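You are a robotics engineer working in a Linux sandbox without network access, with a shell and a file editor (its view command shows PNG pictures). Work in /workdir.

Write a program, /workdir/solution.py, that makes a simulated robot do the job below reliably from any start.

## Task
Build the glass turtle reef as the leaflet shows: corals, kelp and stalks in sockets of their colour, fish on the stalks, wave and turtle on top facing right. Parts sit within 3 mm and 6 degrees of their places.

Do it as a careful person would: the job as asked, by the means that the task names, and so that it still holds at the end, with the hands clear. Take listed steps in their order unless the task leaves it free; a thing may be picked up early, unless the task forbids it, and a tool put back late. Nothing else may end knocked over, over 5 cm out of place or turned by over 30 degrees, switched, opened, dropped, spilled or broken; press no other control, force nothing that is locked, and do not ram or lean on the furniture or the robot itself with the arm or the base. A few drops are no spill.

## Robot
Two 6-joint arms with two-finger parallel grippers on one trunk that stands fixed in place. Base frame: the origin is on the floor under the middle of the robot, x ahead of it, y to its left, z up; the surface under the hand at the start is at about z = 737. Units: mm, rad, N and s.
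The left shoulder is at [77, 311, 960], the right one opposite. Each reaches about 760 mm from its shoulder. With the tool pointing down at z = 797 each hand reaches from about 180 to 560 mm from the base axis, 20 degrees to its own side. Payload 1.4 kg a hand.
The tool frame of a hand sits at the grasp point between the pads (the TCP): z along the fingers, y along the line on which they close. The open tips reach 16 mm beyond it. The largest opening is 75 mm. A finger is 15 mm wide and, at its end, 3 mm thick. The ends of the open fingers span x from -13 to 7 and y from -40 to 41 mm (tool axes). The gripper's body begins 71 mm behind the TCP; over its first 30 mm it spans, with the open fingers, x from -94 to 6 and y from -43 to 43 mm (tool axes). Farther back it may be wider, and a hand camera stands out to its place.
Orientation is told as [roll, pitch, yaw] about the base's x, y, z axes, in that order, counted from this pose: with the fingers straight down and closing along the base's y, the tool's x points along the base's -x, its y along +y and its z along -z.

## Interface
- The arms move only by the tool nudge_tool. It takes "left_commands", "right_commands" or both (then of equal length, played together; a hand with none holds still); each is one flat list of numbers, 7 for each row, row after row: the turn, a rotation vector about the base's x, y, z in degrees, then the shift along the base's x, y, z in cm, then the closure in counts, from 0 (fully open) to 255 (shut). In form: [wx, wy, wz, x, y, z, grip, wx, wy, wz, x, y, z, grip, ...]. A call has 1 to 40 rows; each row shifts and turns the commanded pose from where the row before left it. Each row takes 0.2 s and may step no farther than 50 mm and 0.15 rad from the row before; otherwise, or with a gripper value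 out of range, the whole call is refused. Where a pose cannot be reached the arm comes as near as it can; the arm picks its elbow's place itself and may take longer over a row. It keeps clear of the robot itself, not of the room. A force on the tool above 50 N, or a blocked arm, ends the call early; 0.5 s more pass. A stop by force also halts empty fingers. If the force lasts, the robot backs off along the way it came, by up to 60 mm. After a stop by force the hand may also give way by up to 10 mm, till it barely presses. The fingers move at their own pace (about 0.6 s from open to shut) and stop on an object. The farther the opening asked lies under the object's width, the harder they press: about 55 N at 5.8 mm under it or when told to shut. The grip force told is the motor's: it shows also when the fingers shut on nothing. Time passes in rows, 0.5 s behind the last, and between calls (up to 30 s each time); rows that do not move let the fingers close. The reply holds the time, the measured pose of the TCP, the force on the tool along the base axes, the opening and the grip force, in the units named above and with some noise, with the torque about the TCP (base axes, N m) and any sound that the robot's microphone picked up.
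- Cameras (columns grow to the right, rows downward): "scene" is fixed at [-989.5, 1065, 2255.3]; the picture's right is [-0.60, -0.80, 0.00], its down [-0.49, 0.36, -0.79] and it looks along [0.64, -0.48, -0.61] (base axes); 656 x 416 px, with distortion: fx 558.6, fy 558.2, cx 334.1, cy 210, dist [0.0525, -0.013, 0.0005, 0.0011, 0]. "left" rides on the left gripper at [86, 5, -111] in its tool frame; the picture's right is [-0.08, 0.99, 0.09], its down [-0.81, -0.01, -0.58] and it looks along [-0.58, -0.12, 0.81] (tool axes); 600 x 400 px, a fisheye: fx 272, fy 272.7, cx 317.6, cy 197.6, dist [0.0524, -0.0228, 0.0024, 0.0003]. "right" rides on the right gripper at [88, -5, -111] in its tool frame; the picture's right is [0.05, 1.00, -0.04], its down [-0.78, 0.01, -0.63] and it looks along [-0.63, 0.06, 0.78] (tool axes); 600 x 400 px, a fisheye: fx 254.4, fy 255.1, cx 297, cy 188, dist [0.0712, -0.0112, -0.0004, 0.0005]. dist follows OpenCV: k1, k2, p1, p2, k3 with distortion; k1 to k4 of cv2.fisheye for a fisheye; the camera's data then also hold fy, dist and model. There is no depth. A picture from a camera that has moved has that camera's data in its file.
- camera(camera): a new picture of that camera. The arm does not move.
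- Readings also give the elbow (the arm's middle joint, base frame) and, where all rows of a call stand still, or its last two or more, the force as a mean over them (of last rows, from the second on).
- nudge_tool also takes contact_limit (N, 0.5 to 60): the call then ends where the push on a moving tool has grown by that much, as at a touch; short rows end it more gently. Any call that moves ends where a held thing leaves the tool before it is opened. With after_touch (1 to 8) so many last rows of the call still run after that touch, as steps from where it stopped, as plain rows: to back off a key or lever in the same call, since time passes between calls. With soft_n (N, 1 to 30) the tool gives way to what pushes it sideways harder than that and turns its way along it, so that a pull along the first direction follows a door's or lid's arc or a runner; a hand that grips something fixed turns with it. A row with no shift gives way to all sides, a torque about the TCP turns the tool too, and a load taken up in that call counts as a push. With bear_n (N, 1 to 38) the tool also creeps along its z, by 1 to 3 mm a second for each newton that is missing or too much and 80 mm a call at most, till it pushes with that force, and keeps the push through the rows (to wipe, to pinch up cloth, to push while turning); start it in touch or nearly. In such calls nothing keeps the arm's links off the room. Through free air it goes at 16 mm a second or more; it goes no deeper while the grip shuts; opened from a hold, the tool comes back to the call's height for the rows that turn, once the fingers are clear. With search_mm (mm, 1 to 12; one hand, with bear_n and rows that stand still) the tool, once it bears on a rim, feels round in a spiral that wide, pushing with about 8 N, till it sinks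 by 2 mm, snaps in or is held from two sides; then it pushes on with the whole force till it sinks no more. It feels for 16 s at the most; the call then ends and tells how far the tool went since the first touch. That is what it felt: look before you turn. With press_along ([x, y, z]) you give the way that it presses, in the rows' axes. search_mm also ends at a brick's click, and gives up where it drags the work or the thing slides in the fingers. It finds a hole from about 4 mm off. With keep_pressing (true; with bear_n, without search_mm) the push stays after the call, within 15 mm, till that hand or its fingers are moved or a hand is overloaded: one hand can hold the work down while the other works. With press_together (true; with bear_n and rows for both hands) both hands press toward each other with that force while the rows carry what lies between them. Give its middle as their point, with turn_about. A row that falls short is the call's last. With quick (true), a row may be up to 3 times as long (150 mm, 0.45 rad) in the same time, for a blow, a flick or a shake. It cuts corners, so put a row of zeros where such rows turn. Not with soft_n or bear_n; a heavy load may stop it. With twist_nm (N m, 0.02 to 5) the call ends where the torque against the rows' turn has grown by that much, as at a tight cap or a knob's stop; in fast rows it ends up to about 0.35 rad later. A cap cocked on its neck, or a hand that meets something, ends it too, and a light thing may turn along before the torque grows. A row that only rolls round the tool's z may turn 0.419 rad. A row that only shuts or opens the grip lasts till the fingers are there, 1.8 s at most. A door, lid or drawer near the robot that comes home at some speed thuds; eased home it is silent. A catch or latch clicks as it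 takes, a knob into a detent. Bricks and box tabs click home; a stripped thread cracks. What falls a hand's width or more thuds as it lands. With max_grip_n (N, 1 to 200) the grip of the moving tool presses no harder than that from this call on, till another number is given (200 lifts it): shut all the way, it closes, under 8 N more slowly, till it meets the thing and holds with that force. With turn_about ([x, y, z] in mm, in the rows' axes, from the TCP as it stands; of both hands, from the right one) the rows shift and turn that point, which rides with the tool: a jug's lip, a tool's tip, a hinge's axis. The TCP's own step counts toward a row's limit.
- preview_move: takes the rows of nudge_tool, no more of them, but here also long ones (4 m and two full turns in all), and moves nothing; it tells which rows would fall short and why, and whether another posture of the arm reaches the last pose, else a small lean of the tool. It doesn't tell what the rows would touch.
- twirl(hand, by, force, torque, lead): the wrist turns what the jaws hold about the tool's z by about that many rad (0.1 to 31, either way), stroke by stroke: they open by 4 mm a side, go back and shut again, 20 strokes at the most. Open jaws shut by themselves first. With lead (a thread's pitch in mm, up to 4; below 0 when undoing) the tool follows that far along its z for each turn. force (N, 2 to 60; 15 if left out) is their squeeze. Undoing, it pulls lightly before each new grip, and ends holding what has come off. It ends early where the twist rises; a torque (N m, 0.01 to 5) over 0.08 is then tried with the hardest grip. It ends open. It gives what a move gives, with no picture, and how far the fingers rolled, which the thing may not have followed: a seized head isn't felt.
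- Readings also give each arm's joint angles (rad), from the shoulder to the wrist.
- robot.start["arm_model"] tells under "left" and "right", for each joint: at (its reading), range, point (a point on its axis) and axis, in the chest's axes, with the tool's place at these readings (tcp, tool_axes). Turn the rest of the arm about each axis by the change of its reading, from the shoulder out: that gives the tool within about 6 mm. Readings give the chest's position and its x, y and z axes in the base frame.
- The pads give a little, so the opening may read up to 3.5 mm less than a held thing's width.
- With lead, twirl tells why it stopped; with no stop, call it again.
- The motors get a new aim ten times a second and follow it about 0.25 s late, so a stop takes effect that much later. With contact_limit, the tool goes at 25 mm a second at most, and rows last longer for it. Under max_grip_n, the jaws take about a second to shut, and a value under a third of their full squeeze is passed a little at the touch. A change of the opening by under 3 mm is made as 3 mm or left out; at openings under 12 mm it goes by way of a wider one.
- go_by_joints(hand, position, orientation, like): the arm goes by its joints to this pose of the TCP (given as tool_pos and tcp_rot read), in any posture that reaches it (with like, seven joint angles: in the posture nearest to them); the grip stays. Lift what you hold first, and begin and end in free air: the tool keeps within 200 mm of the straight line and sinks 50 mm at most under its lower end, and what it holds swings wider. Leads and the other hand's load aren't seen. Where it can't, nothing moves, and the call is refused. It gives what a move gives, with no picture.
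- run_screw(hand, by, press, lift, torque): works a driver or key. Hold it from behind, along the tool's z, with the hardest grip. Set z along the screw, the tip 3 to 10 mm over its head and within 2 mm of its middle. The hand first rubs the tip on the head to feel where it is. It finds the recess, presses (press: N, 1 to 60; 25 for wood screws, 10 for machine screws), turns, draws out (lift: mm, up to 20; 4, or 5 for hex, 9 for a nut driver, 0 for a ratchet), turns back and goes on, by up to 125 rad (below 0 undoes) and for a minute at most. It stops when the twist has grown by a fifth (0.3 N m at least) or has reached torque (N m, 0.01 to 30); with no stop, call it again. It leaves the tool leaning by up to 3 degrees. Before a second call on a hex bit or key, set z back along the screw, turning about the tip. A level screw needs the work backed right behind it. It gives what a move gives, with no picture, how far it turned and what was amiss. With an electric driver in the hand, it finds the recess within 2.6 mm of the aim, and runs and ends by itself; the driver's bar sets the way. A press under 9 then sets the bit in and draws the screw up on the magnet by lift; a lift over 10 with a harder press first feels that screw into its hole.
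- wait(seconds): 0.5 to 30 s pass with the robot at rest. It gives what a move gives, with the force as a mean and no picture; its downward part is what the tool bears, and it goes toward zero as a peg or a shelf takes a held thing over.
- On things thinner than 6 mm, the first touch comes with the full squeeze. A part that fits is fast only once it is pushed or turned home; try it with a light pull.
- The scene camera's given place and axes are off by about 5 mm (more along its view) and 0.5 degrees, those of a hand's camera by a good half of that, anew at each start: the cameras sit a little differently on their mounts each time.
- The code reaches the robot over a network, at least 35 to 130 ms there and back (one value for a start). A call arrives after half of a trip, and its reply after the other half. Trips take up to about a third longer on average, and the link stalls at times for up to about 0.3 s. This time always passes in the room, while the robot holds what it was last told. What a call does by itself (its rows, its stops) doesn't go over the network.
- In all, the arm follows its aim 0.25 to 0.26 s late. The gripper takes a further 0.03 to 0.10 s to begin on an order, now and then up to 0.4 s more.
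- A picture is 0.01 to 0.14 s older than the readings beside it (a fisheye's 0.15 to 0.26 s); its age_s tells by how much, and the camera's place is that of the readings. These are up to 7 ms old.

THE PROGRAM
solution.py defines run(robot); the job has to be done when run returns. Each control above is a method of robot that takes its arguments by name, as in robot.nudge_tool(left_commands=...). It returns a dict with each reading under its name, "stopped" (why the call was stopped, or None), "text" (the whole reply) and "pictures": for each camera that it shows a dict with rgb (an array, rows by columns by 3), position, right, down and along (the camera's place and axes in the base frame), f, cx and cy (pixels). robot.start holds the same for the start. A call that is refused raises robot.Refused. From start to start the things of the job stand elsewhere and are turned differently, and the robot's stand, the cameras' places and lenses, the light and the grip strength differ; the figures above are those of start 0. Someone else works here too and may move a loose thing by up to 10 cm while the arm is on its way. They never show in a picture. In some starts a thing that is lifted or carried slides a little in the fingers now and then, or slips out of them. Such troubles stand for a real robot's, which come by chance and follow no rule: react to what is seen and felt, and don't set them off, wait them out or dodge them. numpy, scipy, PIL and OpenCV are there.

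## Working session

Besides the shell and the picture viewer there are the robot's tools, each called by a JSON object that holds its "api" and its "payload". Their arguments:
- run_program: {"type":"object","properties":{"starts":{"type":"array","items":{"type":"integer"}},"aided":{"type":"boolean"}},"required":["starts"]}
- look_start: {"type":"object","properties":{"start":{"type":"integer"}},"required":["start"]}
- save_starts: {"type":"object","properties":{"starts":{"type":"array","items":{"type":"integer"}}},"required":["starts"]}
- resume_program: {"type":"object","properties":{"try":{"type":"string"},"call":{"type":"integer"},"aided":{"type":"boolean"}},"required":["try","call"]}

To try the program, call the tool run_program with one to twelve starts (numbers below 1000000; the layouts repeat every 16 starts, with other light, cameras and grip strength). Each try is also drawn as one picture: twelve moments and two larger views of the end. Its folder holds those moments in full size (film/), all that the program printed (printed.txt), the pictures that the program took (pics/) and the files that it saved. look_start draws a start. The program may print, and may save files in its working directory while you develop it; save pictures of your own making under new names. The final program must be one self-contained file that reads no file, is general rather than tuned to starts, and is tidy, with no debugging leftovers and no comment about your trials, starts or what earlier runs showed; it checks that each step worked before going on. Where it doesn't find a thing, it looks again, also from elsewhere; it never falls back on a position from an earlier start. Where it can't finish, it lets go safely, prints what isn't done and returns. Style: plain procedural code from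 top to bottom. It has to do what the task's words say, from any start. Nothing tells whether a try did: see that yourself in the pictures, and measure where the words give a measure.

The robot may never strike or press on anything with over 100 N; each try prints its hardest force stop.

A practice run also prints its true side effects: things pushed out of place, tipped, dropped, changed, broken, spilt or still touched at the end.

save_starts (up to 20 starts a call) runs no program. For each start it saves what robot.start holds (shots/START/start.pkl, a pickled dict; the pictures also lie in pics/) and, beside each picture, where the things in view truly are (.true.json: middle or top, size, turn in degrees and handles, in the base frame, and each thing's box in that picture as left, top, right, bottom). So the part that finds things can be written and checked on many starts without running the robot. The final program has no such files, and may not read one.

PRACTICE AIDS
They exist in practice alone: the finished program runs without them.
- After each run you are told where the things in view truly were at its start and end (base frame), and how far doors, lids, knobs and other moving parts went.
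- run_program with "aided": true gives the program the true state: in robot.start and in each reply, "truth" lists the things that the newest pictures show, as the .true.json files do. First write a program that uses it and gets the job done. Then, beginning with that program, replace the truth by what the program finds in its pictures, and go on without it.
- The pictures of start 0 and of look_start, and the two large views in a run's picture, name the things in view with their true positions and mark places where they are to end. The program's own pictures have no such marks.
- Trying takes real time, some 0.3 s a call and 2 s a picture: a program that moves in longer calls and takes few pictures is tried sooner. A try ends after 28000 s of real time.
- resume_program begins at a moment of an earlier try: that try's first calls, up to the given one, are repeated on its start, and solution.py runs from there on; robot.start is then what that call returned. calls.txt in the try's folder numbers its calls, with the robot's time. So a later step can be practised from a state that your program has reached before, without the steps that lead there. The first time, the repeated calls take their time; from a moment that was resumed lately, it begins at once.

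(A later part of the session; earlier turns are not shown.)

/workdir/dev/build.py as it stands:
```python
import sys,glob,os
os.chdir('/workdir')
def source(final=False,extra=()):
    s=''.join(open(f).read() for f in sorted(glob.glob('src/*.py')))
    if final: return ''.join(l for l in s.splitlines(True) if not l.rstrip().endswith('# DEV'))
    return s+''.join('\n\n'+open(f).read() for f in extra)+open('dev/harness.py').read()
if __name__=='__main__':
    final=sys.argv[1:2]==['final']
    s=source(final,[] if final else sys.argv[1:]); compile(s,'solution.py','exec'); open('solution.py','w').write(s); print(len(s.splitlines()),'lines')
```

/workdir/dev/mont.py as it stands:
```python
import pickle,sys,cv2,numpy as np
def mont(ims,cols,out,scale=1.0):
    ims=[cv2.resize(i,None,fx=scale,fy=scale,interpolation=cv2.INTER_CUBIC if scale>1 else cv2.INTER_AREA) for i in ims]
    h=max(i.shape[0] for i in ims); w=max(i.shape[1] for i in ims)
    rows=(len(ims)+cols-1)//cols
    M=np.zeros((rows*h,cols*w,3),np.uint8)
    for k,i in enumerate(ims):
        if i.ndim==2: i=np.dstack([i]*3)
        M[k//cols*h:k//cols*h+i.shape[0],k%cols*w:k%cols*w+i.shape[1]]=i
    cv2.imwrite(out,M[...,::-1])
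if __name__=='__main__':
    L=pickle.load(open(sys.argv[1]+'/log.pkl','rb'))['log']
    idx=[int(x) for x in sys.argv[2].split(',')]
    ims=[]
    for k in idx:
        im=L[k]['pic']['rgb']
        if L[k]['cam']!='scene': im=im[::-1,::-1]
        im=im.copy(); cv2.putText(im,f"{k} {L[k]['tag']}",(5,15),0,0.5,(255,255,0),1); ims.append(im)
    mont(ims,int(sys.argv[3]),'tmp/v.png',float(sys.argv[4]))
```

```bash
cd /workdir && cat src/h_survey.py src/i_grip.py
```

```text
# ---------------------------------------------------------------- the first look round


def find_board():
    """Raises both hands and looks from there until each has seen the board."""
    refit()
    for hand, side in zip(HANDS, (1, -1)):
        ARM[hand]["grip"] = counts(20)
        for _ in range(6):
            if joints_now(hand)[1] < -0.45:
                any(play(hand, [shifted(ARM[hand]["command"], (18, 0, rise))], 0) for rise in (30, 14, 5, 0))
        lookout = np.array([-0.3 * side, 0.15, 1.55, 1.1, 0, 0.1 * side])
        play(hand, arm_chain(hand, joint_path(hand, [joints_now(hand), lookout]))[-1], 3)
    views = {}
    for change in ((0, 0, 0, 0, 0, 0), (0.2, 0.1, -0.2, 0, 0, 0.3), (-0.15, -0.1, 0, 0.2, 0, -0.3)):
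        for hand, side in zip(HANDS, (1, -1)):
            if hand not in views or not views[hand]["located"]:
                goal = joints_now(hand) + np.array(change) * (side, 1, 1, 1, side, side)
                if any(change):
                    play(hand, arm_chain(hand, joint_path(hand, [joints_now(hand), goal]))[-1], 3)
                views[hand] = look(hand)
    return [view for view in views.values() if view["located"]]


def look_round(views):
    """Each hand looks at its rack and at the front of the mat from several sides."""
    for hand, side in zip(HANDS, (1, -1)):
        park(other_hand(hand))
        own = []
        for spot, gap in (((0, 200 * side, 20), 60), ((-40, 200 * side, 20), 25), ((0, 0, 20), 45),
                          ((-170, 80 + 40 * side, 20), 15), ((-170, 20 + 60 * side, 20), 35)):
            ARM[hand]["grip"] = counts(gap)
            own += look_at(hand, spot, 270, own[-1:])
        if own:
            seat_camera(hand, own)
        views += [view for view in own if view["located"]]
    for view in views:
        view["camera"] = pose(view["camera"][:3, :3], view["camera"][:3, 3] * size() / view["size"])
    return views


def find_on_stand(thing, views):
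    """The pose of a fish or the turtle if it sits on one of its stands, or None."""
    stands = dict(fish=FISH_STANDS, turtle=[TURTLE_STAND - EZ * DEPTHS["turtle"]]).get(thing["kind"], [])
    for home in (pose(turn(-EZ * np.pi / 2), stand * size()) for stand in stands):
        if all(np.linalg.norm((other["pose"] - home)[:3, 3]) > 15 for other in known_things()):
            place, _, share = fit_thing(thing, home, views, np.diag([0.01, 0.01, 0.3, 1, 1, 0.3]) ** 2)
            note("home", thing["kind"], "%.2f" % share, difference(place, home) * [57, 57, 57, 1, 1, 1])  # DEV
            if share > 0.5:
                return place
    return None


def find_things(views):
    """Looks for each missing part where the kit keeps it, and else all over the table."""
    find_pegs(views)
    for thing in JOB["things"][::-1]:
        if thing["pose"] is None:
            thing["pose"] = find_on_stand(thing, views)
        if thing["pose"] is None:
            thing.update(pose=search_thing(thing, views)[0], vague=True)


def inspect(thing):
    """Looks at a thing closely from three sides."""
    spot, views = middle_of(thing), []
    for hand in 3 * (nearer_hand(spot), other_hand(nearer_hand(spot))):
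        if len(views) < 3:
            views += look_at(hand, spot, 170 if thing["kind"] in ("wave", "turtle") else 130, views, thing)
    thing["vague"] = False
    share = confirm(thing, views) if views else 0
    if 0 < share < 0.75 and not in_hole(thing):
        known = thing["pose"]
        place, its_share = search_thing(thing, views)
        thing["pose"] = place if its_share > share + 0.08 else known
    if share:
        thing["pose"] = at_rest(thing, thing["pose"])


def find_lost():
    """Looks again for every thing whose place is not known: where it was last seen, then all round."""
    for attempt in range(4):
        lost = [thing for thing in JOB["things"] if thing["pose"] is None]
        if not lost:
            break
        views = []
        for hand in HANDS:
            if ARM[hand]["held"]:
                park(hand)
        if attempt == 0 and lost[0]["spot"] is not None:
            spot = np.r_[lost[0]["spot"][:2], 20]
            for hand in 2 * (nearer_hand(spot), other_hand(nearer_hand(spot))):
                views += look_at(hand, spot, 230, views, slope=1.1)
        find_things(views or look_round([]))
    return all(thing["pose"] is not None for thing in JOB["things"])


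# ---------------------------------------------------------------- choosing a grip
# A handle is a place where a part can be pinched: its middle, the heading across which the fingers close,
# its width, and what speaks against it. A grip is the tool's pose on a handle, in the part's frame.

HANDLES = dict(
    anemone=[((0, 0, 31), 0, 20.2, 0)], brain=[((0, 0, 27), 0, 22.2, 0)], staghorn=[((0, 0, 30), 0, 18.4, 0)],
    sponge=[((0, 0, 26), 0, 16.4, 0)], kelp=[((0, 0, 33), 0, 15, 0), ((0, 0, 48), 0, 15, 0.5)],
    stalk=[((0, 0, 32), 0, 7.2, 0), ((0, 0, 50), 0, 7.2, 0.3)],
    fish=[((0, 0, 14), 0, 14.5, 0), ((-2.3, 0, 16), 90, 33.5, 2.5), ((0, 0, 2), 0, 14.2, 3), ((0, 0, 1), 90, 14.2, 3)],
    wave=[((3.75, 0, 107), 90, 21.2, 0), ((3.75, 0, 110), 90, 21.2, 0.5), ((3.75, 0, 107), 0, 18.7, 0.2),
          ((3.75, 0, 110), 0, 18.7, 0.7), ((0, 0, 15), 90, 20.6, 1), ((0, 0, 15), 0, 23.6, 1), ((0, 0, 6), 90, 8.4, 1),
          ((0, 0, 6), 0, 14.6, 1), ((-13, 7, 60), 90, 19, 2), ((-13, -7, 60), 90, 19, 2), ((-9, 0, 81), 0, 46, 2.5)],
    turtle=[((-2, 0, 22), 0, 35, 0), ((7, 0, 23), 90, 60, 2.5), ((0, 0, 3), 0, 7.2, 3), ((0, 0, 3), 90, 10.4, 3)])
PAD = np.array([-1.2, 0.0, 7.5])
SPREAD = 10.0
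TIGHTNESS = np.array([np.inf, 6, 3, 1.2, 0.4, 0])
DETOUR = 4.0
AIR_LEVEL, BACK_OFF = 165.0, 45.0


def spun(thing, grips):
    """Each grip at all the turns that make no difference to the part."""
    spins = np.arange(24 if thing["kind"] in PEGS else 1)[:, None] * np.pi / 12
    return pose(turn(EZ * spins)) @ grips[:, None]


@lru_cache(32)
def free_grips(kind, scale):
    """The grips on a kind of part in which the open hand does not touch it: pose, width and cost."""
    rows, peg = [], kind in PEGS
    hulls = [ConvexHull(piece["hull"] * scale) for piece in SHAPES[kind]]
    for middle, heading, width, cost in HANDLES[kind]:
        points = hand_skin(width * scale + SPREAD - 4)
        for flip in (0,) if peg else (0, 180):
            for lean in np.radians(np.arange(-90, 90.1, 7.5) if peg else np.arange(-180, 180, 15)):
                axes = tool_axes(np.radians(heading + flip), lean)
                hold = pose(axes, np.array(middle) * scale - axes @ PAD)
                cloud, gap = apply(hold, points), 2.0
                for hull in hulls:
                    near = cloud[((cloud > hull.min_bound - 2) & (cloud < hull.max_bound + 2)).all(1)]
                    gap = (near @ hull.equations[:, :3].T + hull.equations[:, 3]).max(1).min(initial=gap)
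                if gap > 0:
                    rows.append((hold, width * scale, cost + 0.6 * abs(np.sin(2 * lean)) + 0.5 * (2 - gap)))
    return rows


def grips_of(thing):
    """A part's grips, their widths and their costs. If it is held, the last is the grip that it is held by."""
    rows = free_grips(thing["kind"], round(size(), 2))
    if thing["hand"]:
        rows = rows + [(inverse(thing["seat"]), opening(thing["hand"]), 0)]
    return tuple(np.array(column) for column in zip(*rows))


def rate(thing, place, grips, widths, maps, loose=False):
    """For each hand and grip on the thing at this place, what speaks against it, and the tool's best pose."""
    tools = place @ spun(thing, grips)
    aloft = middle_of(thing, place)[2] > AIR_LEVEL
    costs, poses = np.full((2,) + tools.shape[:2], np.inf), np.array([tools, tools])
    for h, hand in enumerate(HANDS):
        q, room = motor_joints(hand, np.array([tools, shifted(tools, -BACK_OFF * tools[..., :3, 2]),
                                               shifted(tools, EZ * 30)]))
        q, room = q[0], room.min(0)
        for width in np.unique(widths):
            some = (room > 0.01) & (widths == width)[:, None]
            if not some.any():
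                continue
            cloud, rise = arm_skin(hand, q[some], hand_skin(width + SPREAD, CAMERA_SWEEP)), np.zeros(some.sum())
            if loose:
                most = np.clip(apply(tools[some], [PAD])[:, 0, 2] - cloud[..., 2].min(1) - 2, 0, 7)
                rise = np.clip((height_at(maps[0], cloud) + 0.8 - cloud[..., 2]).max(1), 0, most)
                cloud[..., 2] += rise[:, None]
            costs[h][some] = (TIGHTNESS[clearance(maps, cloud, 25 if aloft else 0.7)] + 0.2 * rise
                              + 100 * np.maximum(0.2 - room[some], 0) ** 2 + (not aloft) * 2 * tools[some, 2, 1] ** 2)
            poses[h][some, 2, 3] += rise
        for failed in (tool for who, tool in JOB["failures"] if who == hand):
            costs[h] += 2 * np.exp(-(((tools - failed) / (0.5, 0.5, 0.5, 20)) ** 2).sum((2, 3)))
    return costs.min(2), np.take_along_axis(poses, costs.argmin(2)[..., None, None, None], 2)[:, :, 0]


def sunk(thing, entry):
    return shifted(entry, -EZ * DEPTHS[thing["kind"]] * size())


def stands_for(thing):
    """The free holes and stands of the kit that take this part."""
    if thing["kind"] in PEGS:
        entries = [(np.r_[hole, RACK_TOP], 0) for hole in RACK_HOLES]
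    elif thing["kind"] == "fish":
        entries = [(stand + EZ * DEPTHS["fish"], yaw) for stand in FISH_STANDS for yaw in range(0, 360, 45)]
    else:
        entries = [(WAVE_STAND if thing["kind"] == "wave" else TURTLE_STAND, yaw) for yaw in (-90, 90)]
    heights = obstacles(thing)[-1]
    return [pose(turn(EZ * np.radians(yaw)), place * size()) for place, yaw in entries
            if height_at(heights, place * size()) < place[2] * size() + 1]


def patches_for(thing):
    """Poses in which a held thing, tilted as it is, touches a free patch of the mat."""
    heights, places = obstacles(thing)[-1], []
    for x, y, yaw in JOB["random"].uniform((MAT[0], MAT[2], -1.5), (MAT[1], MAT[3], 1.5), (300, 3)):
        place = pose(turn(EZ * yaw) @ thing["pose"][:3, :3], (x, y, 0))
        corners = np.vstack(hulls_of(thing, place))
        if (abs(height_at(heights, corners)) < 1).all():
            places.append(shifted(place, -EZ * corners[:, 2].min()))
    return places


def air_poses(thing):
    """Poses in the air between the arms, in which a part may go from hand to hand."""
    random = np.random.default_rng(0)
    middles = apply(board_from_base(), random.uniform((270, -90, 0), (420, 90, 0), (90, 3)))
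    middles[:, 2] = AIR_LEVEL + random.uniform(5, 110, 90)
    axes = Rotation.random(90, random).as_matrix()
    return pose(axes, middles - axes @ middle_of(thing, np.eye(4)))


def pair_costs(grips, widths):
    """What speaks against two hands taking each two of the grips at once; inf if they would touch."""
    reaches = (apply(hold, hand_skin(width + SPREAD)) @ BALL.T for hold, width in zip(grips, widths))
    spans = np.array([(reach.min(0), reach.max(0)) for reach in reaches])
    gaps = np.array([(spans[:, 0] - high).max(1) for high in spans[:, 1]])
    crossed = (abs(grips[:, :3, 1] @ grips[:, :3, 1].T) < 0.3) & (np.maximum.outer(widths, widths) > 30)
    gaps = np.maximum(gaps, gaps.T) + 10 * crossed
    return np.where(gaps > 4, 8 / np.maximum(gaps, 4), np.inf)


def next_move(thing, entry):
    """The first move of the cheapest way to get a thing into its place, by way of stands or the other hand if need be.

    Gives its cost, the hand that takes the thing next and the tool's pose for that, or the place to bring it to.
    """
    grips, widths, own = grips_of(thing)
    maps = obstacles(thing)
    if thing["hand"]:
        reached, tools = np.full((2, len(grips)), np.inf), None
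        reached[HANDS.index(thing["hand"]), -1] = 0
    else:
        reached, tools = rate(thing, thing["pose"], grips, widths, maps, loose=True)
    reached = reached + own
    last, last_tools = rate(thing, sunk(thing, entry), grips, widths, maps)
    first = np.empty((2, len(grips)), object)
    for h, g in np.argwhere(np.isfinite(reached)):
        first[h, g] = (dict(place=last_tools[h, g] @ thing["seat"], final=True) if thing["hand"] else
                       dict(hand=HANDS[h], grip=inverse(thing["pose"]) @ tools[h, g], width=widths[g]))
    if (reached + last).min() > reached.min() + last.min() + DETOUR + 1:
        stops = [sunk(thing, stand) for stand in stands_for(thing)]
        stops += [] if thing["kind"] in PEGS else list(air_poses(thing))
        pairs = None if thing["kind"] in PEGS else pair_costs(grips, widths)
        rated = [rate(thing, stop, grips, widths, maps) for stop in stops]
        for _ in range(3):
            before, moves = reached.copy(), first.copy()
            for stop, (costs, poses) in zip(stops, rated):
                aloft = middle_of(thing, stop)[2] > AIR_LEVEL
                arrivals = before + costs
                for h, g in np.argwhere(np.isfinite(arrivals) & (aloft | (arrivals == arrivals.min()))):
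                    onward = arrivals[h, g] + DETOUR + costs + own
                    if aloft:
                        onward[h], onward[1 - h] = np.inf, onward[1 - h] + pairs[g]
                    for k, j in np.argwhere(onward < reached):
                        reached[k, j], first[k, j] = onward[k, j], moves[h, g]
                        if moves[h, g].get("final"):
                            first[k, j] = dict(place=poses[h, g] @ thing["seat"])
                            if aloft:
                                first[k, j].update(hand=HANDS[k], grip=grips[j], width=widths[j])
    total = reached + last
    return total.min(), first.flat[total.argmin()]
```

```bash
cd /workdir && cat src/j_handle.py src/z_run.py
```

```text
# ---------------------------------------------------------------- taking and setting down

HOVER = 12.0
# For each part: how many taps seek its opening, their spacing, and the circles in which it is stirred if it sticks.
SEEKING = dict(dict.fromkeys(PEGS, (5, 1.2, (2.5, 4))), fish=(4, 0.8, ()), wave=(5, 0.7, (2, 4)), turtle=(5, 0.7, (2, 3)))


def go_near(hand, tool, way, may_park=True):
    goal, room = motor_joints(hand, shifted(tool, way))
    return room > -0.01 and travel(hand, goal, may_park=may_park)


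def draw_back(hand):
    """Opens the fingers a little and draws the hand back along them."""
    thing, ARM[hand]["held"] = ARM[hand]["held"], None
    if thing and thing["hand"] == hand:
        thing["hand"] = None
    if ARM[hand]["grip"] == counts(0):
        grip(hand, max(opening(hand) + SPREAD, 17))
    glide(hand, shifted(tool_now(hand), -BACK_OFF * tool_now(hand)[:3, 2]), 7, 3)


def take(hand, thing, hold, width):
    """Takes a thing from where it rests, or from the other hand. True if this hand then holds it."""
    giver, tool = thing["hand"], thing["pose"] @ hold
    way = -BACK_OFF * tool[:3, 2]
    ARM[hand]["grip"] = counts(width + SPREAD)
    if not go_near(hand, tool, way, not giver) or thing["pose"] is None or not confirm(thing, [look(hand)]):
        return False
    change, tool = difference(thing["pose"] @ hold, tool), thing["pose"] @ hold
    if np.linalg.norm(change[3:]) > 8 or np.linalg.norm(change[:3]) > 0.25:
        return False
    if np.linalg.norm(change[3:]) > 2 or np.linalg.norm(change[:3]) > 0.08:
        glide(hand, shifted(tool, way), rest=0)
    spot = apply(tool, PAD)
    if not (glide(hand, tool, 6, contact_limit=20) and settle(hand, tool, spot, 1.0) < 3):
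        draw_back(hand)
        thing["vague"] = True
        return False
    grip(hand, 0, max_grip_n=15)
    note("TAKE", thing["kind"], hand, "gap %.1f of %.1f" % (opening(hand), width), "lean %.0f" % np.degrees(np.arccos(-tool[2, 2])))  # DEV
    if abs(opening(hand) - width) > (7 if thing["kind"] == "wave" else 3.5):
        grip(hand, max(opening(hand), width) + SPREAD)
        draw_back(hand)
        thing["vague"] = True
        return False
    grip(hand, 0, max_grip_n=40)
    seat = inverse(tool_now(hand)) @ thing["pose"]
    seat[1, 3] -= apply(inverse(tool_now(hand)), spot)[1]
    if giver:
        draw_back(giver)
    thing.update(hand=hand, seat=seat, width=opening(hand), goal=None)
    ARM[hand]["held"] = thing
    return True


def lift(hand, thing):
    start = ARM[hand]["command"]
    free = shifted(start, EZ * (DEPTHS[thing["kind"]] + 5))
    play(hand, line(start, free, 4) + line(free, shifted(start, EZ * 32), 10))
    return thing["hand"] == hand


def measure_held(hand, thing, spot):
    """Finds how the thing sits in the fingers, with both hands' cameras. Gives the pictures if that worked."""
    views = [look(hand)]
    views += look_at(other_hand(hand), spot, 170 if thing["kind"] == "wave" else 120, views, thing, 0.5)
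    if thing["hand"] != hand:
        return []
    axes = block_diag(*[tool_now(hand)[:3, :3]] * 2)
    pivot = np.eye(6)
    pivot[3:, :3] = np.cross(np.eye(3), thing["pose"][:3, 3] - apply(tool_now(hand), PAD)).T
    doubt = pivot @ axes @ np.diag([0.04, 0.08, 0.05, 2, 0.6, 2]) ** 2 @ axes.T @ pivot.T
    place, share = refind(thing, views, doubt)
    note("HELD", thing["kind"], len(views), "share %.2f" % share, difference(place, thing["pose"]) * [57, 57, 57, 1, 1, 1])  # DEV
    if share < LEAST_SHARE:
        return []
    thing.update(pose=place, seat=inverse(tool_now(hand)) @ place)
    return views


def steer(hand, thing, spot):
    """Brings a held thing's foot down to a spot in short steps, each of which makes up for the joints' friction."""
    for k in range(9):
        if thing["hand"] != hand:
            return
        miss = spot - thing["pose"][:3, 3]
        if -0.7 < miss[2] < 1.2 and np.linalg.norm(miss[:2]) < 0.45 + 0.05 * k:
            return
        step = np.r_[np.clip(0.7 * miss[:2], -2, 2), max(miss[2], -1.5) * (not 0 < miss[2] < 1.2)]
        play(hand, [shifted(ARM[hand]["command"], step @ board_from_base(hand)[:3, :3])], 0)


def lower(hand, thing, floor, stirs):
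    """Lowers a held thing step by step, stirring it where it sticks, till it is borne or below this height."""
    arm, stirs = ARM[hand], list(stirs)
    sag = arm["command"][2, 3] - read_pose(hand)[2, 3]
    while thing["hand"] == hand and thing["pose"][2, 3] > floor - 4:
        height = thing["pose"][2, 3]
        aim = shifted(arm["command"], EZ * (read_pose(hand)[2, 3] + sag - 3.5 - arm["command"][2, 3]))
        if not play(hand, line(arm["command"], aim, 1.8), 1) or thing["hand"] != hand:
            break
        while thing["hand"] == hand and floor + 1.5 < thing["pose"][2, 3] > height - 1.5 and stirs:
            radius = stirs.pop(0)
            play(hand, [shifted(aim, radius * turn(EZ * k * np.pi / 3)[0]) for k in range(7)] + [aim])
        if thing["hand"] == hand and thing["pose"][2, 3] > height - 1.5:
            break


def feel_in(hand, thing, entry):
    """Taps the thing's foot round the opening till it goes in, and pushes it on. True if it went in."""
    (taps, pitch, stirs), arm = SEEKING[thing["kind"]], ARM[hand]
    floor = sunk(thing, entry)[2, 3]
    glide(hand, shifted(entry, 6.5 * EZ) @ inverse(thing["seat"]), 3)
    for k in range(taps):
        steer(hand, thing, entry[:3, 3] + pitch * np.sqrt(k) * turn(EZ * 2.4 * k)[0] + 1.5 * EZ)
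        at = thing["hand"] and thing["pose"][:3, 3] - entry[:3, 3]  # DEV
        above = arm["command"]
        lower(hand, thing, floor, stirs)
        if thing["hand"] != hand:
            return False
        note("TAP", thing["kind"], k, at, thing["pose"][:3, 3] - entry[:3, 3], JOB["reading"][hand + "_wrist_force"])  # DEV
        if floor - 4 < thing["pose"][2, 3] < entry[2, 3] - 6:
            return True
        play(hand, line(arm["command"], shifted(above, 8 * EZ), 4) + [shifted(above, 5 * EZ), shifted(above, 3 * EZ)])
    play(hand, [shifted(arm["command"], HOVER * EZ)])
    return False


def put(hand, thing, place):
    """Sets a held thing into a socket, on a stalk or on a stand. True if it is seen to sit there."""
    entry = shifted(place, EZ * DEPTHS[thing["kind"]] * size())
    before = thing["seat"]
    if not go_near(hand, entry @ inverse(before), EZ * HOVER) or thing["hand"] != hand:
        return False
    views = measure_held(hand, thing, entry[:3, 3] + EZ * (HOVER + 25 * (thing["kind"] == "wave")))
    change = difference(inverse(thing["seat"]), inverse(before))
    if not views or np.linalg.norm(change[3:]) > 5 or np.linalg.norm(change[:3]) > 0.15:
        return False
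    bearer = bearer_at(entry, thing)
    if bearer and not confirm(bearer, views):
        return False
    if not feel_in(hand, thing, entry_on(bearer, entry) if bearer else entry):
        return False
    if bearer and thing["kind"] == "fish":
        return stand_upright(hand, thing, place, [view["hand"] for view in views])
    play(hand, [read_pose(hand)])
    short = thing["pose"][2, 3] - place[2, 3]
    thing["pose"] = shifted(place, EZ * short * (short > 2.5))
    draw_back(hand)
    return confirm(thing, [look(view["hand"]) for view in views])


def stand_upright(hand, thing, place, watchers):
    """Lets go of a fish on its stalk. True if it is seen there afterwards.

    A fish is tail-heavy and tips its loose stalk. Rocking it forward first slides the stalk's foot back against
    the socket's wall, which then props it.
    """
    pivot = pose(None, np.r_[place[:2, 3], BASE_TOP - DEPTHS["stalk"] / 2])
    for angle in (0.12, 0.003):
        aim = pivot @ pose(turn(place[:3, 1] * angle)) @ inverse(pivot) @ place
        glide(hand, shifted(aim @ inverse(thing["seat"]), 1.5 * EZ), 1.5)
        settle(hand, aim @ inverse(thing["seat"]), aim[:3, 3], 0.8)
    views = [look(watcher) for watcher in watchers]
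    if thing["hand"] == hand and confirm(thing, views):
        settle(hand, aim @ inverse(thing["seat"]), aim[:3, 3], 0.6)
    note("UPRIGHT", thing["pose"] is not None and difference(thing["pose"], place) * [57, 57, 57, 1, 1, 1])  # DEV
    draw_back(hand)
    return thing["pose"] is not None and confirm(thing, [look(watcher) for watcher in watchers])


def entry_on(bearer, entry):
    """Where a fish goes on this stalk, or the turtle into this wave."""
    if bearer["kind"] == "wave":
        return bearer["pose"] @ pose(None, SADDLE * size())
    return pose(entry[:3, :3], apply(bearer["pose"], EZ * STALK_LENGTH * size()))


def bearer_at(entry, thing):
    """The stalk or the wave on which a thing is to sit, if any."""
    kind = dict(fish="stalk", turtle="wave").get(thing["kind"])
    return next((other for other in known_things() if other["kind"] == kind
                 and np.linalg.norm(other["pose"][:2, 3] - entry[:2, 3]) < 10), None)


def pass_over(thing, move):
    """Holds a thing out to the other hand, which takes it."""
    giver = thing["hand"]
    if go_near(giver, move["place"] @ inverse(thing["seat"]), 0 * EZ) and thing["hand"] == giver:
        return measure_held(giver, thing, middle_of(thing)) and take(move["hand"], thing, move["grip"], move["width"])
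    return False


def set_down(hand):
    """Lays what a hand holds on the mat, to be found and taken afresh."""
    for _ in range(3):
        thing = ARM[hand]["held"]
        if not thing:
            break
        maps, h = obstacles(thing), HANDS.index(hand)
        rated = [rate(thing, place, inverse(thing["seat"])[None], np.array([opening(hand)]), maps, loose=True)
                 for place in patches_for(thing)]
        rated = [(costs[h, 0], tools[h, 0]) for costs, tools in rated if np.isfinite(costs[h, 0])]
        tool = min(rated, key=lambda option: option[0], default=(0, None))[1]
        if tool is not None and go_near(hand, tool, 20 * EZ) and thing["hand"] == hand:
            glide(hand, tool, 4, contact_limit=12)
            draw_back(hand)
            lose(thing)


# ---------------------------------------------------------------- the job

STEPS = leaflet()
TOLERANCE = np.array([3.0, np.radians(6)])


def entry_of(step):
    """Where the foot of this step's part enters."""
    return pose(STEPS[step][1][:3, :3], STEPS[step][1][:3, 3] * size())


def misfit(thing, entry):
    """How far a thing is from sitting in this entry, in tolerances."""
    if thing["pose"] is None or thing["hand"]:
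        return np.inf
    miss = difference(thing["pose"], sunk(thing, entry))
    angle = np.arccos(min(thing["pose"][2, 2], 1)) if thing["kind"] in PEGS else np.linalg.norm(miss[:3])
    return max((np.linalg.norm(miss[3:]), angle) / TOLERANCE)


def make_move(thing, entry, move):
    """Makes the next move of a plan, and notes the tool's pose if it fails, so that the next plan tries another."""
    hand = move.get("hand", thing["hand"])
    tool = move.get("place", thing["pose"]) @ (move["grip"] if "grip" in move else inverse(thing["seat"]))
    if "place" in move:
        done = pass_over(thing, move) if "grip" in move else put(hand, thing, move["place"])
    elif thing["kind"] == "fish" and misfit(thing, entry) < 2.5 and thing["pose"][2, 3] < sunk(thing, entry)[2, 3] + 2.5:
        done = take(hand, thing, move["grip"], move["width"])
        if done:
            views = measure_held(hand, thing, middle_of(thing))
            done = stand_upright(hand, thing, sunk(thing, entry), [view["hand"] for view in views] or [hand])
    else:
        done = take(hand, thing, move["grip"], move["width"]) and lift(hand, thing)
    if not done:
        note("FAILED", thing["kind"], hand)  # DEV
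        JOB["failures"].append((hand, tool))


def bring(things, entry, may_clear=True):
    """Works till one of these like things is seen to sit in the entry. Gives that thing, or None."""
    for attempt in range(30):
        if not find_lost():
            break
        best = min(things, key=lambda thing: misfit(thing, entry))
        if misfit(best, entry) < min(0.72 + 0.025 * attempt, 1):
            return best
        choice = [thing for thing in things if thing["hand"] or misfit(thing, entry) < 5] or things
        cost, move, thing = min((next_move(thing, entry) + (thing,) for thing in choice), key=lambda plan: plan[0])
        note("PLAN", JOB.get("step"), thing["kind"], "%.1f" % cost, thing["pose"][:3, 3], move and [move.get("hand"), move.get("width"), move.get("final"), move["place"][:3, 3] if "place" in move else ""])  # DEV
        checkpoint()  # DEV
        if thing["vague"] and not thing["hand"]:
            inspect(thing)
        elif np.isfinite(cost):
            make_move(thing, entry, move)
        elif thing["hand"]:
            set_down(thing["hand"])
        elif not (may_clear and clear_round(thing, entry)):
            inspect(choice[attempt % len(choice)])
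    return None


def clear_round(thing, entry):
    """Brings a loose part that keeps the hands from this thing to a stand. True if that worked."""
    loose = [other for other in known_things(thing) if other["goal"] is None]
    for other in sorted(loose, key=lambda other: np.linalg.norm(middle_of(other) - middle_of(thing)))[:3]:
        where = other["pose"]
        for stand in sorted(stands_for(other), key=lambda stand: -np.linalg.norm(stand[:3, 3] - middle_of(thing)))[:2]:
            other["pose"] = sunk(other, stand)
            helps = np.isfinite(next_move(thing, entry)[0])
            other["pose"] = where
            if helps and np.isfinite(next_move(other, stand)[0]):
                return bring([other], stand, False) is not None
    return False


def build_in(step):
    """Does one step of the leaflet, unless it is done. True if its part then sits in its place."""
    if any(thing["goal"] == step for thing in JOB["things"]):
        return True
    JOB["step"] = step  # DEV
    spare = [thing for thing in JOB["things"] if thing["kind"] == STEPS[step][0] and thing["goal"] is None]
    thing = bring(spare, entry_of(step))
    if thing:
        thing["goal"] = step
    note("STEP", step, thing is not None)  # DEV
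    return thing is not None


def check_reef():
    """Looks at the reef from all round; a part that no longer sits in its place counts as not built in."""
    views = []
    for hand, side in zip(HANDS, (1, -1)):
        park(other_hand(hand))
        for spot in ((0, 80 * side, 50), (60, 0, 60), (-20, 20 * side, 70)):
            views += look_at(hand, spot, 200, views[-1:], slope=0.7)
    for thing in known_things():
        step = thing["goal"]
        if views and confirm(thing, views) and misfit(thing, entry_of(step)) > 0.9:
            inspect(thing)
            thing["goal"] = step if misfit(thing, entry_of(step)) < (1.5 if thing["kind"] == "stalk" else 1) else None


def run(robot):
    begin(robot)
    try:
        views = find_board()
        if not views:
            print("Not done: the kit's board was not found.")
            return
        views = look_round(views)
        learn_colours(views)
        find_things(views)
        for _ in range(3):
            if all(build_in(step) for step in range(len(STEPS))):
                check_reef()
            if all(thing["goal"] is not None for thing in JOB["things"]):
                break
        for hand in HANDS:
            set_down(hand)
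            park(hand)
    except robot.Refused as refusal:
        print("The robot refused a move:", refusal)
    done = [thing["goal"] for thing in JOB["things"]]
    missing = [kind for step, (kind, _) in enumerate(STEPS) if step not in done]
    print("Not done, or not seen in place: " + ", ".join(missing) if missing else "The reef is built.")
    note("END", missing)  # DEV
```

```bash
cd /workdir && cat dev/t_body.py; cat dev/lib.py; cat dev/x_lim.py; ls dev runs; cat dev/ed.py; cat dev/st dev/ev dev/evr
```

```text
exec(open('dev/lib.py').read())
import re
for run in sorted(glob.glob('runs/0[012]*_start*/rec.pkl')):
    try: R=pickle.load(open(run,'rb'))
    except Exception as e: continue
    last=None;n=0
    for i,(name,kw,c) in enumerate(R['calls']):
        if not isinstance(c,dict): continue
        ex={k:v for k,v in c.items() if 'reach' in k or 'leant' in k}
        if ex and name=='nudge_tool':
            hand='left' if 'left_commands' in kw else 'right'
            t=re.sub(r'hand out of reach, approached as far as the arm can|row \d+|the ','',str(ex))
            key=re.sub(r'[\d.]+','',t)
            if key!=last and n<5 and ('body' in t or 'leant' in t):
                n+=1
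                q=np.array(c[hand+'_joint angles'])[[0,1,3,4,5,6]]
                L=arm_chain(hand,arm_joints(hand,pose(Rotation.from_euler("xyz", c[hand + "_tcp_rot"]).as_matrix() @ DOWN, c[hand + "_tool_pos"]))[0])
                print(run[5:-8],i+1,q,'tcp',np.round(c[hand+'_tool_pos']),'wr',L[3][:3,3].round(),'el',np.round(c[hand+'_elbow']),t[:150])
            last=key
import sys,glob,pickle,cv2,json,os,numpy as np
sys.path.insert(0,'/workdir/dev'); os.chdir('/workdir')
from mont import mont
import build
exec(build.source(False,[]).replace('_run = run','_run = globals().get("run")'),globals())
note=lambda *a:0
def load(run):
    """views of a run with their rgb"""
    if not os.path.isdir(str(run)): run=sorted(glob.glob(f'runs/*_start{run}/rec.pkl'))[-1][:-8]
    R=pickle.load(open(run+'/rec.pkl','rb'))
    f=[x for x in sorted(glob.glob(run+'/pics/*.png'),key=lambda s:int(os.path.basename(s).split('_')[0])) if '/000_' not in x]
    cams=[i for i,c in enumerate(R['calls']) if c[0]=='camera']
    for v in R['views']:
        v['file']=f[cams.index(v['n']-1)]
    return R
def label(im,t):
    im=np.ascontiguousarray(im); cv2.putText(im,str(t),(3,12),0,0.45,(255,255,0),1); return im
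def plane(v,origin,ex,ey,half,res):
    """picture of the plane origin+ex*u+ey*w (u right, w up), true mm"""
    hx,hy=(half,half) if np.isscalar(half) else half
    u,w=np.meshgrid(np.arange(-hx,hx,1/res),np.arange(hy,-hy,-1/res))
    P=np.asarray(origin,float)+u[...,None]*np.asarray(ex,float)+w[...,None]*np.asarray(ey,float)
    px=project(v,apply(inverse(v['camera']),P)).astype(np.float32)
    return cv2.remap(v.get('show',v['rgb']),px,None,cv2.INTER_CUBIC)
def top(v,origin,half,res): return plane(v,origin,(0,-1,0),(1,0,0),half,res)
def facing(v,p):
    d=unit(np.asarray(p,float)-v['camera'][:3,3]); ex=unit(np.cross(d,EZ)); return ex,np.cross(ex,d)
def crop(v,p,half,res): return plane(v,p,*facing(v,p),half,res)
def grid(im,res,step=10):
    im=im.copy(); h,w=im.shape[:2]
    for k in range(-40,41):
        for j in range(-40,41):
            cv2.circle(im,(int(w/2+k*step*res),int(h/2+j*step*res)),2 if k==j==0 else 1,(255,0,0) if k*j==0 else (255,255,0),-1)
    return im
def sight(v):
    rows, columns = np.indices(v["rgb"].shape[:2])
    hidden = (np.hypot(columns - v["cx"], rows - v["cy"]) > 1.1 * v["f"]).astype(np.uint8)
    hulls = hand_hulls(v['gap']) + [box_corners((-80, -36, -150), (-8, 36, -80))]
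    return 1 - cv2.dilate(paint(hidden, v, [apply(inverse(v['seat']), hull) for hull in hulls]), np.ones((3, 3)))
NAME={'brain coral':'brain','anemone':'anemone','tube sponge':'sponge','fish stalk':'stalk','staghorn coral':'staghorn','kelp frond':'kelp','little fish':'fish'}
def truth(start):
    """true things of a layout in board mm: (kind, middle, size, yaw)"""
    k=start%16; k=21 if k==5 else k
    x,y,a,s=json.load(open('dev/boards.json'))[str(k)]
    T={}
    for f in glob.glob(f'shots/{k}/pics/*.true.json'):
        d=json.load(open(f)); d=d['things'] if isinstance(d,dict) else d
        for t in d:
            if t['name'] in NAME: T[tuple(t['centre'])]=t
    z0=np.median([t['centre'][2] for t in T.values() if t['name']=='tube sponge'])-27.7*s
    return [(NAME[t['name']],turn(-EZ*a)@(np.array(t['centre'])-(x,y,z0)),t) for t in T.values()],s
class FakeRobot:
    def __init__(s,start): s.start=start
def ready(v):
    if 'rgb' in v: return v
    v['rgb']=cv2.imread(v['file'])[...,::-1].copy()
    v['image']=v['rgb'].astype(np.float32); v['sight']=sight(v)*past_platform(v)
    v.setdefault('other',dict(tool=pose(None,(0,0,3000)),gap=0)); balance(v)
    v['show']=np.clip(v['image'],0,255).astype(np.uint8); return v
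def restore(run,keep=False):
    """state as at the end of a run; the survey's views are ready and rescaled to the final size"""
    R=load(run); V=R['views']
    if R.get('parent'): V=load('runs/'+R['parent'])['views']
    begin(FakeRobot(R['start'])); JOB['fit']=R['fit']; JOB['things']=[]
    for v in V[:14]:
        v['camera'][:3,3]*=size()/v['size']; ready(v)
    if keep: learn_colours([v for v in V[:12] if v['located']]); JOB['things']=R['things']
    return R
def overlay(v,things,p,half,res,colour=(255,255,255)):
    im=crop(v,p,half,res); ex,ey=facing(v,p); c=v['camera'][:3,3]; d=unit(np.asarray(p)-c); h,w=im.shape[:2]
    for t in things:
        if t['pose'] is None: continue
        old=[q['weight'] for q in SHAPES[t['kind']]]
        for q in SHAPES[t['kind']]: q['weight']=1
        P=apply(t['pose'],outline(v,t,t['pose'])[:,:3])-c
        for q,o in zip(SHAPES[t['kind']],old): q['weight']=o
        P=P*(((p-c)@d)/(P@d))[:,None]+c-p
        for q in P: cv2.circle(im,(int((w/2+q@ex*res)*4),int((h/2-q@ey*res)*4)),3,colour,-1,shift=2)
    if things and os.environ.get('E'):
        P=EDGES[:,:3]*size()-c; P=P*(((p-c)@d)/(P@d))[:,None]+c-p
        for q in P[abs(P).max(1)<500]: cv2.circle(im,(int((w/2+q@ex*res)*4),int((h/2-q@ey*res)*4)),3,(0,255,0),-1,shift=2)
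    return im
def best_views(V,p,n,r=15):
    sc=[sample(v['sight'].astype(np.float32),project(v,apply(inverse(v['camera']),np.array(p)+box_corners((-r,-r,-r),(r,r,r))))).mean()**3/np.linalg.norm(v['camera'][:3,3]-p) for v in V]
    return np.argsort(sc)[::-1][:n]
COUNT=dict(anemone=2,brain=2,staghorn=3,sponge=3,stalk=3,kelp=2,fish=3,wave=1,turtle=1)
PAINT=dict(red=(255,0,0),orange=(255,140,0),yellow=(255,255,0),green=(0,200,0),teal=(0,220,220),purple=(150,50,255),pink=(255,130,200),glass=(60,100,255))
def classes(v):
    im=cv2.GaussianBlur(v['image'],(0,0),.7)
    return dict(v,show=np.clip(sum(likeness(im,c)[...,None]*np.array(p) for c,p in PAINT.items()),0,255).astype(np.uint8))
def at(run,call):
    """state at a checkpoint"""
    resume(FakeRobot(None),run,call)
_LIMIT=5000
dev:
ba0.py
base0.py
base1.py
boards.json
build.py
cal1.py
ed.py
ev
evr
fing.py
fing2.py
fit0.py
h_set.py
harness.py
kin0.py
kinfit.py
lib.py
model.json
mont.py
ortho.py
sf_fish.py
sf_turtle.py
sf_wave.py
shapefit.py
show.py
st
surveys
t1.py
t2.py
t3.py
t4.py
t_body.py
t_cls.py
t_cls2.py
t_col.py
t_ev.py
t_find.py
t_fish.py
t_fric.py
t_held.py
t_hue.py
t_hue2.py
t_ik.py
t_l4.py
t_plan.py
t_view.py
t_wave.py
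t_wfit.py
w_feat.py
w_set.py
w_shape.py
x_dith.py
x_feel.py
x_fish.py
x_fold.py
x_lim.py
x_scan.py
x_some.py
x_survey.py

runs:
002_start0
004_start1
005_start1
006_start1
006_start10
006_start7
007_start1
009_start16
009_start17
009_start18
010_start19
010_start20
010_start21
010_start22
010_start23
010_start24
010_start25
010_start26
010_start27
010_start28
010_start29
010_start30
011_start27
011_start29
011_start39
012_start29
013_start29
014_start22
014_start25
015_start17
015_start25
016_start18
016_start19
017_start33
017_start34
017_start35
017_start38
018_start35
019_start35
020_start48
020_start49
020_start50
020_start52
020_start54
020_start55
020_start59
020_start61
def sub(f,a,b,n=1):
    f=f if '/' in f else __import__('glob').glob(f'/workdir/src/{f}*.py')[0]
    s=open(f).read(); assert a in s,(f,a); open(f,'w').write(s.replace(a,b) if n==0 else s.replace(a,b,n))
def redef(name,text):
    """replaces a top-level function, wherever it is"""
    import glob,re
    for f in glob.glob('/workdir/src/*.py'):
        s=open(f).read(); m=re.search(r'^def %s\(.*?(?=\n\n\n|\n?\Z)'%name,s,re.S|re.M)
        if m:
            open(f,'w').write(s[:m.start()]+text.strip('\n')+s[m.end():] if text else s[:m.start()-3]+s[m.end():]); return
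    assert 0,name
#!/usr/bin/env python3
# one word per step: step@firstcall:events  (T take, t bad take, H held, h bad held, number taps, c failed confirm, S search, D dropped, X stopped, I inf plan, r no route)
import sys,re
for d in sys.argv[1:]:
    out=[]; cur=''; c0=0; taps=0; kind=''
    for l in open(d+'/notes.txt'):
        m=re.match(r'\[(\d+)\] +(\w+) ?(.*)',l)
        if not m: 
            if 'Error' in l: out.append(l.strip()[:100])
            continue
        c,e,r=m.groups(); ch=''
        if e=='TAP': taps+=1; continue
        if e=='TAKE':
            g,w=map(float,re.search(r'gap (\S+) of (\S+)',r).groups()); ch='T' if abs(g-w)<3.5 else 't'
        elif e=='HELD': ch='H' if float(re.search(r'share (\S+)',r)[1])>=.25 else 'h'
        elif e=='CONFIRM': ch='' if float(re.search(r'share (\S+)',r)[1])>.25 else 'c'
        elif e=='search': ch='S' if float(re.search(r'share (\S+)',r)[1])>.25 else 's'
        elif e=='DROPPED': ch='D'
        elif e=='PLAN': kind=r.split()[1][:4]; ch='I' if ' inf ' in r else ''
        elif e=='route' and ' inf ' in r: ch='r'
        elif e=='move' and re.search('[a-z]{4} [a-z]{2}',r.split('gap')[1]): ch='X'
        elif e=='real' or e=='CUT': out.append(cur+' '+e+' '+r)
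        if (ch or e=='STEP') and taps: cur+=str(taps); taps=0
        cur+=ch
        if e=='STEP':
            cur=re.sub(r'(.{1,3}?)\1{3,}',lambda m:'(%s)x%d'%(m[1],len(m[0])//len(m[1])),cur)
            out.append('.' if cur=='TH1' and 'True' in r else '%s%s@%s:%s%s'%(r.split()[0],kind,c0,cur,'' if 'True' in r else '=FAIL')); cur=''; c0=c
    print(d.split('/')[-1],' '.join(out))
#!/bin/bash
# events of runs
for d in "$@"; do echo "== $d"; grep -E "^\[[0-9]+\] ([A-Z]{3}|search|real)|stopped|Error|^  File" $d/notes.txt | sed -E 's/ +/ /g; s/\[ /[/g; s/ \]/]/g; s/array//g' | cut -c1-${W:-150}; done
#!/bin/bash
# events of a run between two calls
echo "== $1"; W=${W:-130} dev/ev runs/$1 | awk -F'[][]' -v a=$2 -v b=$3 '$2>=a && $2<=b' | grep -v -E "FAILED|STEP" | sed -E "s/, None|None, |, ''|share //g; s/([0-9]\.[0-9][0-9])[0-9]+/\1/g"
```

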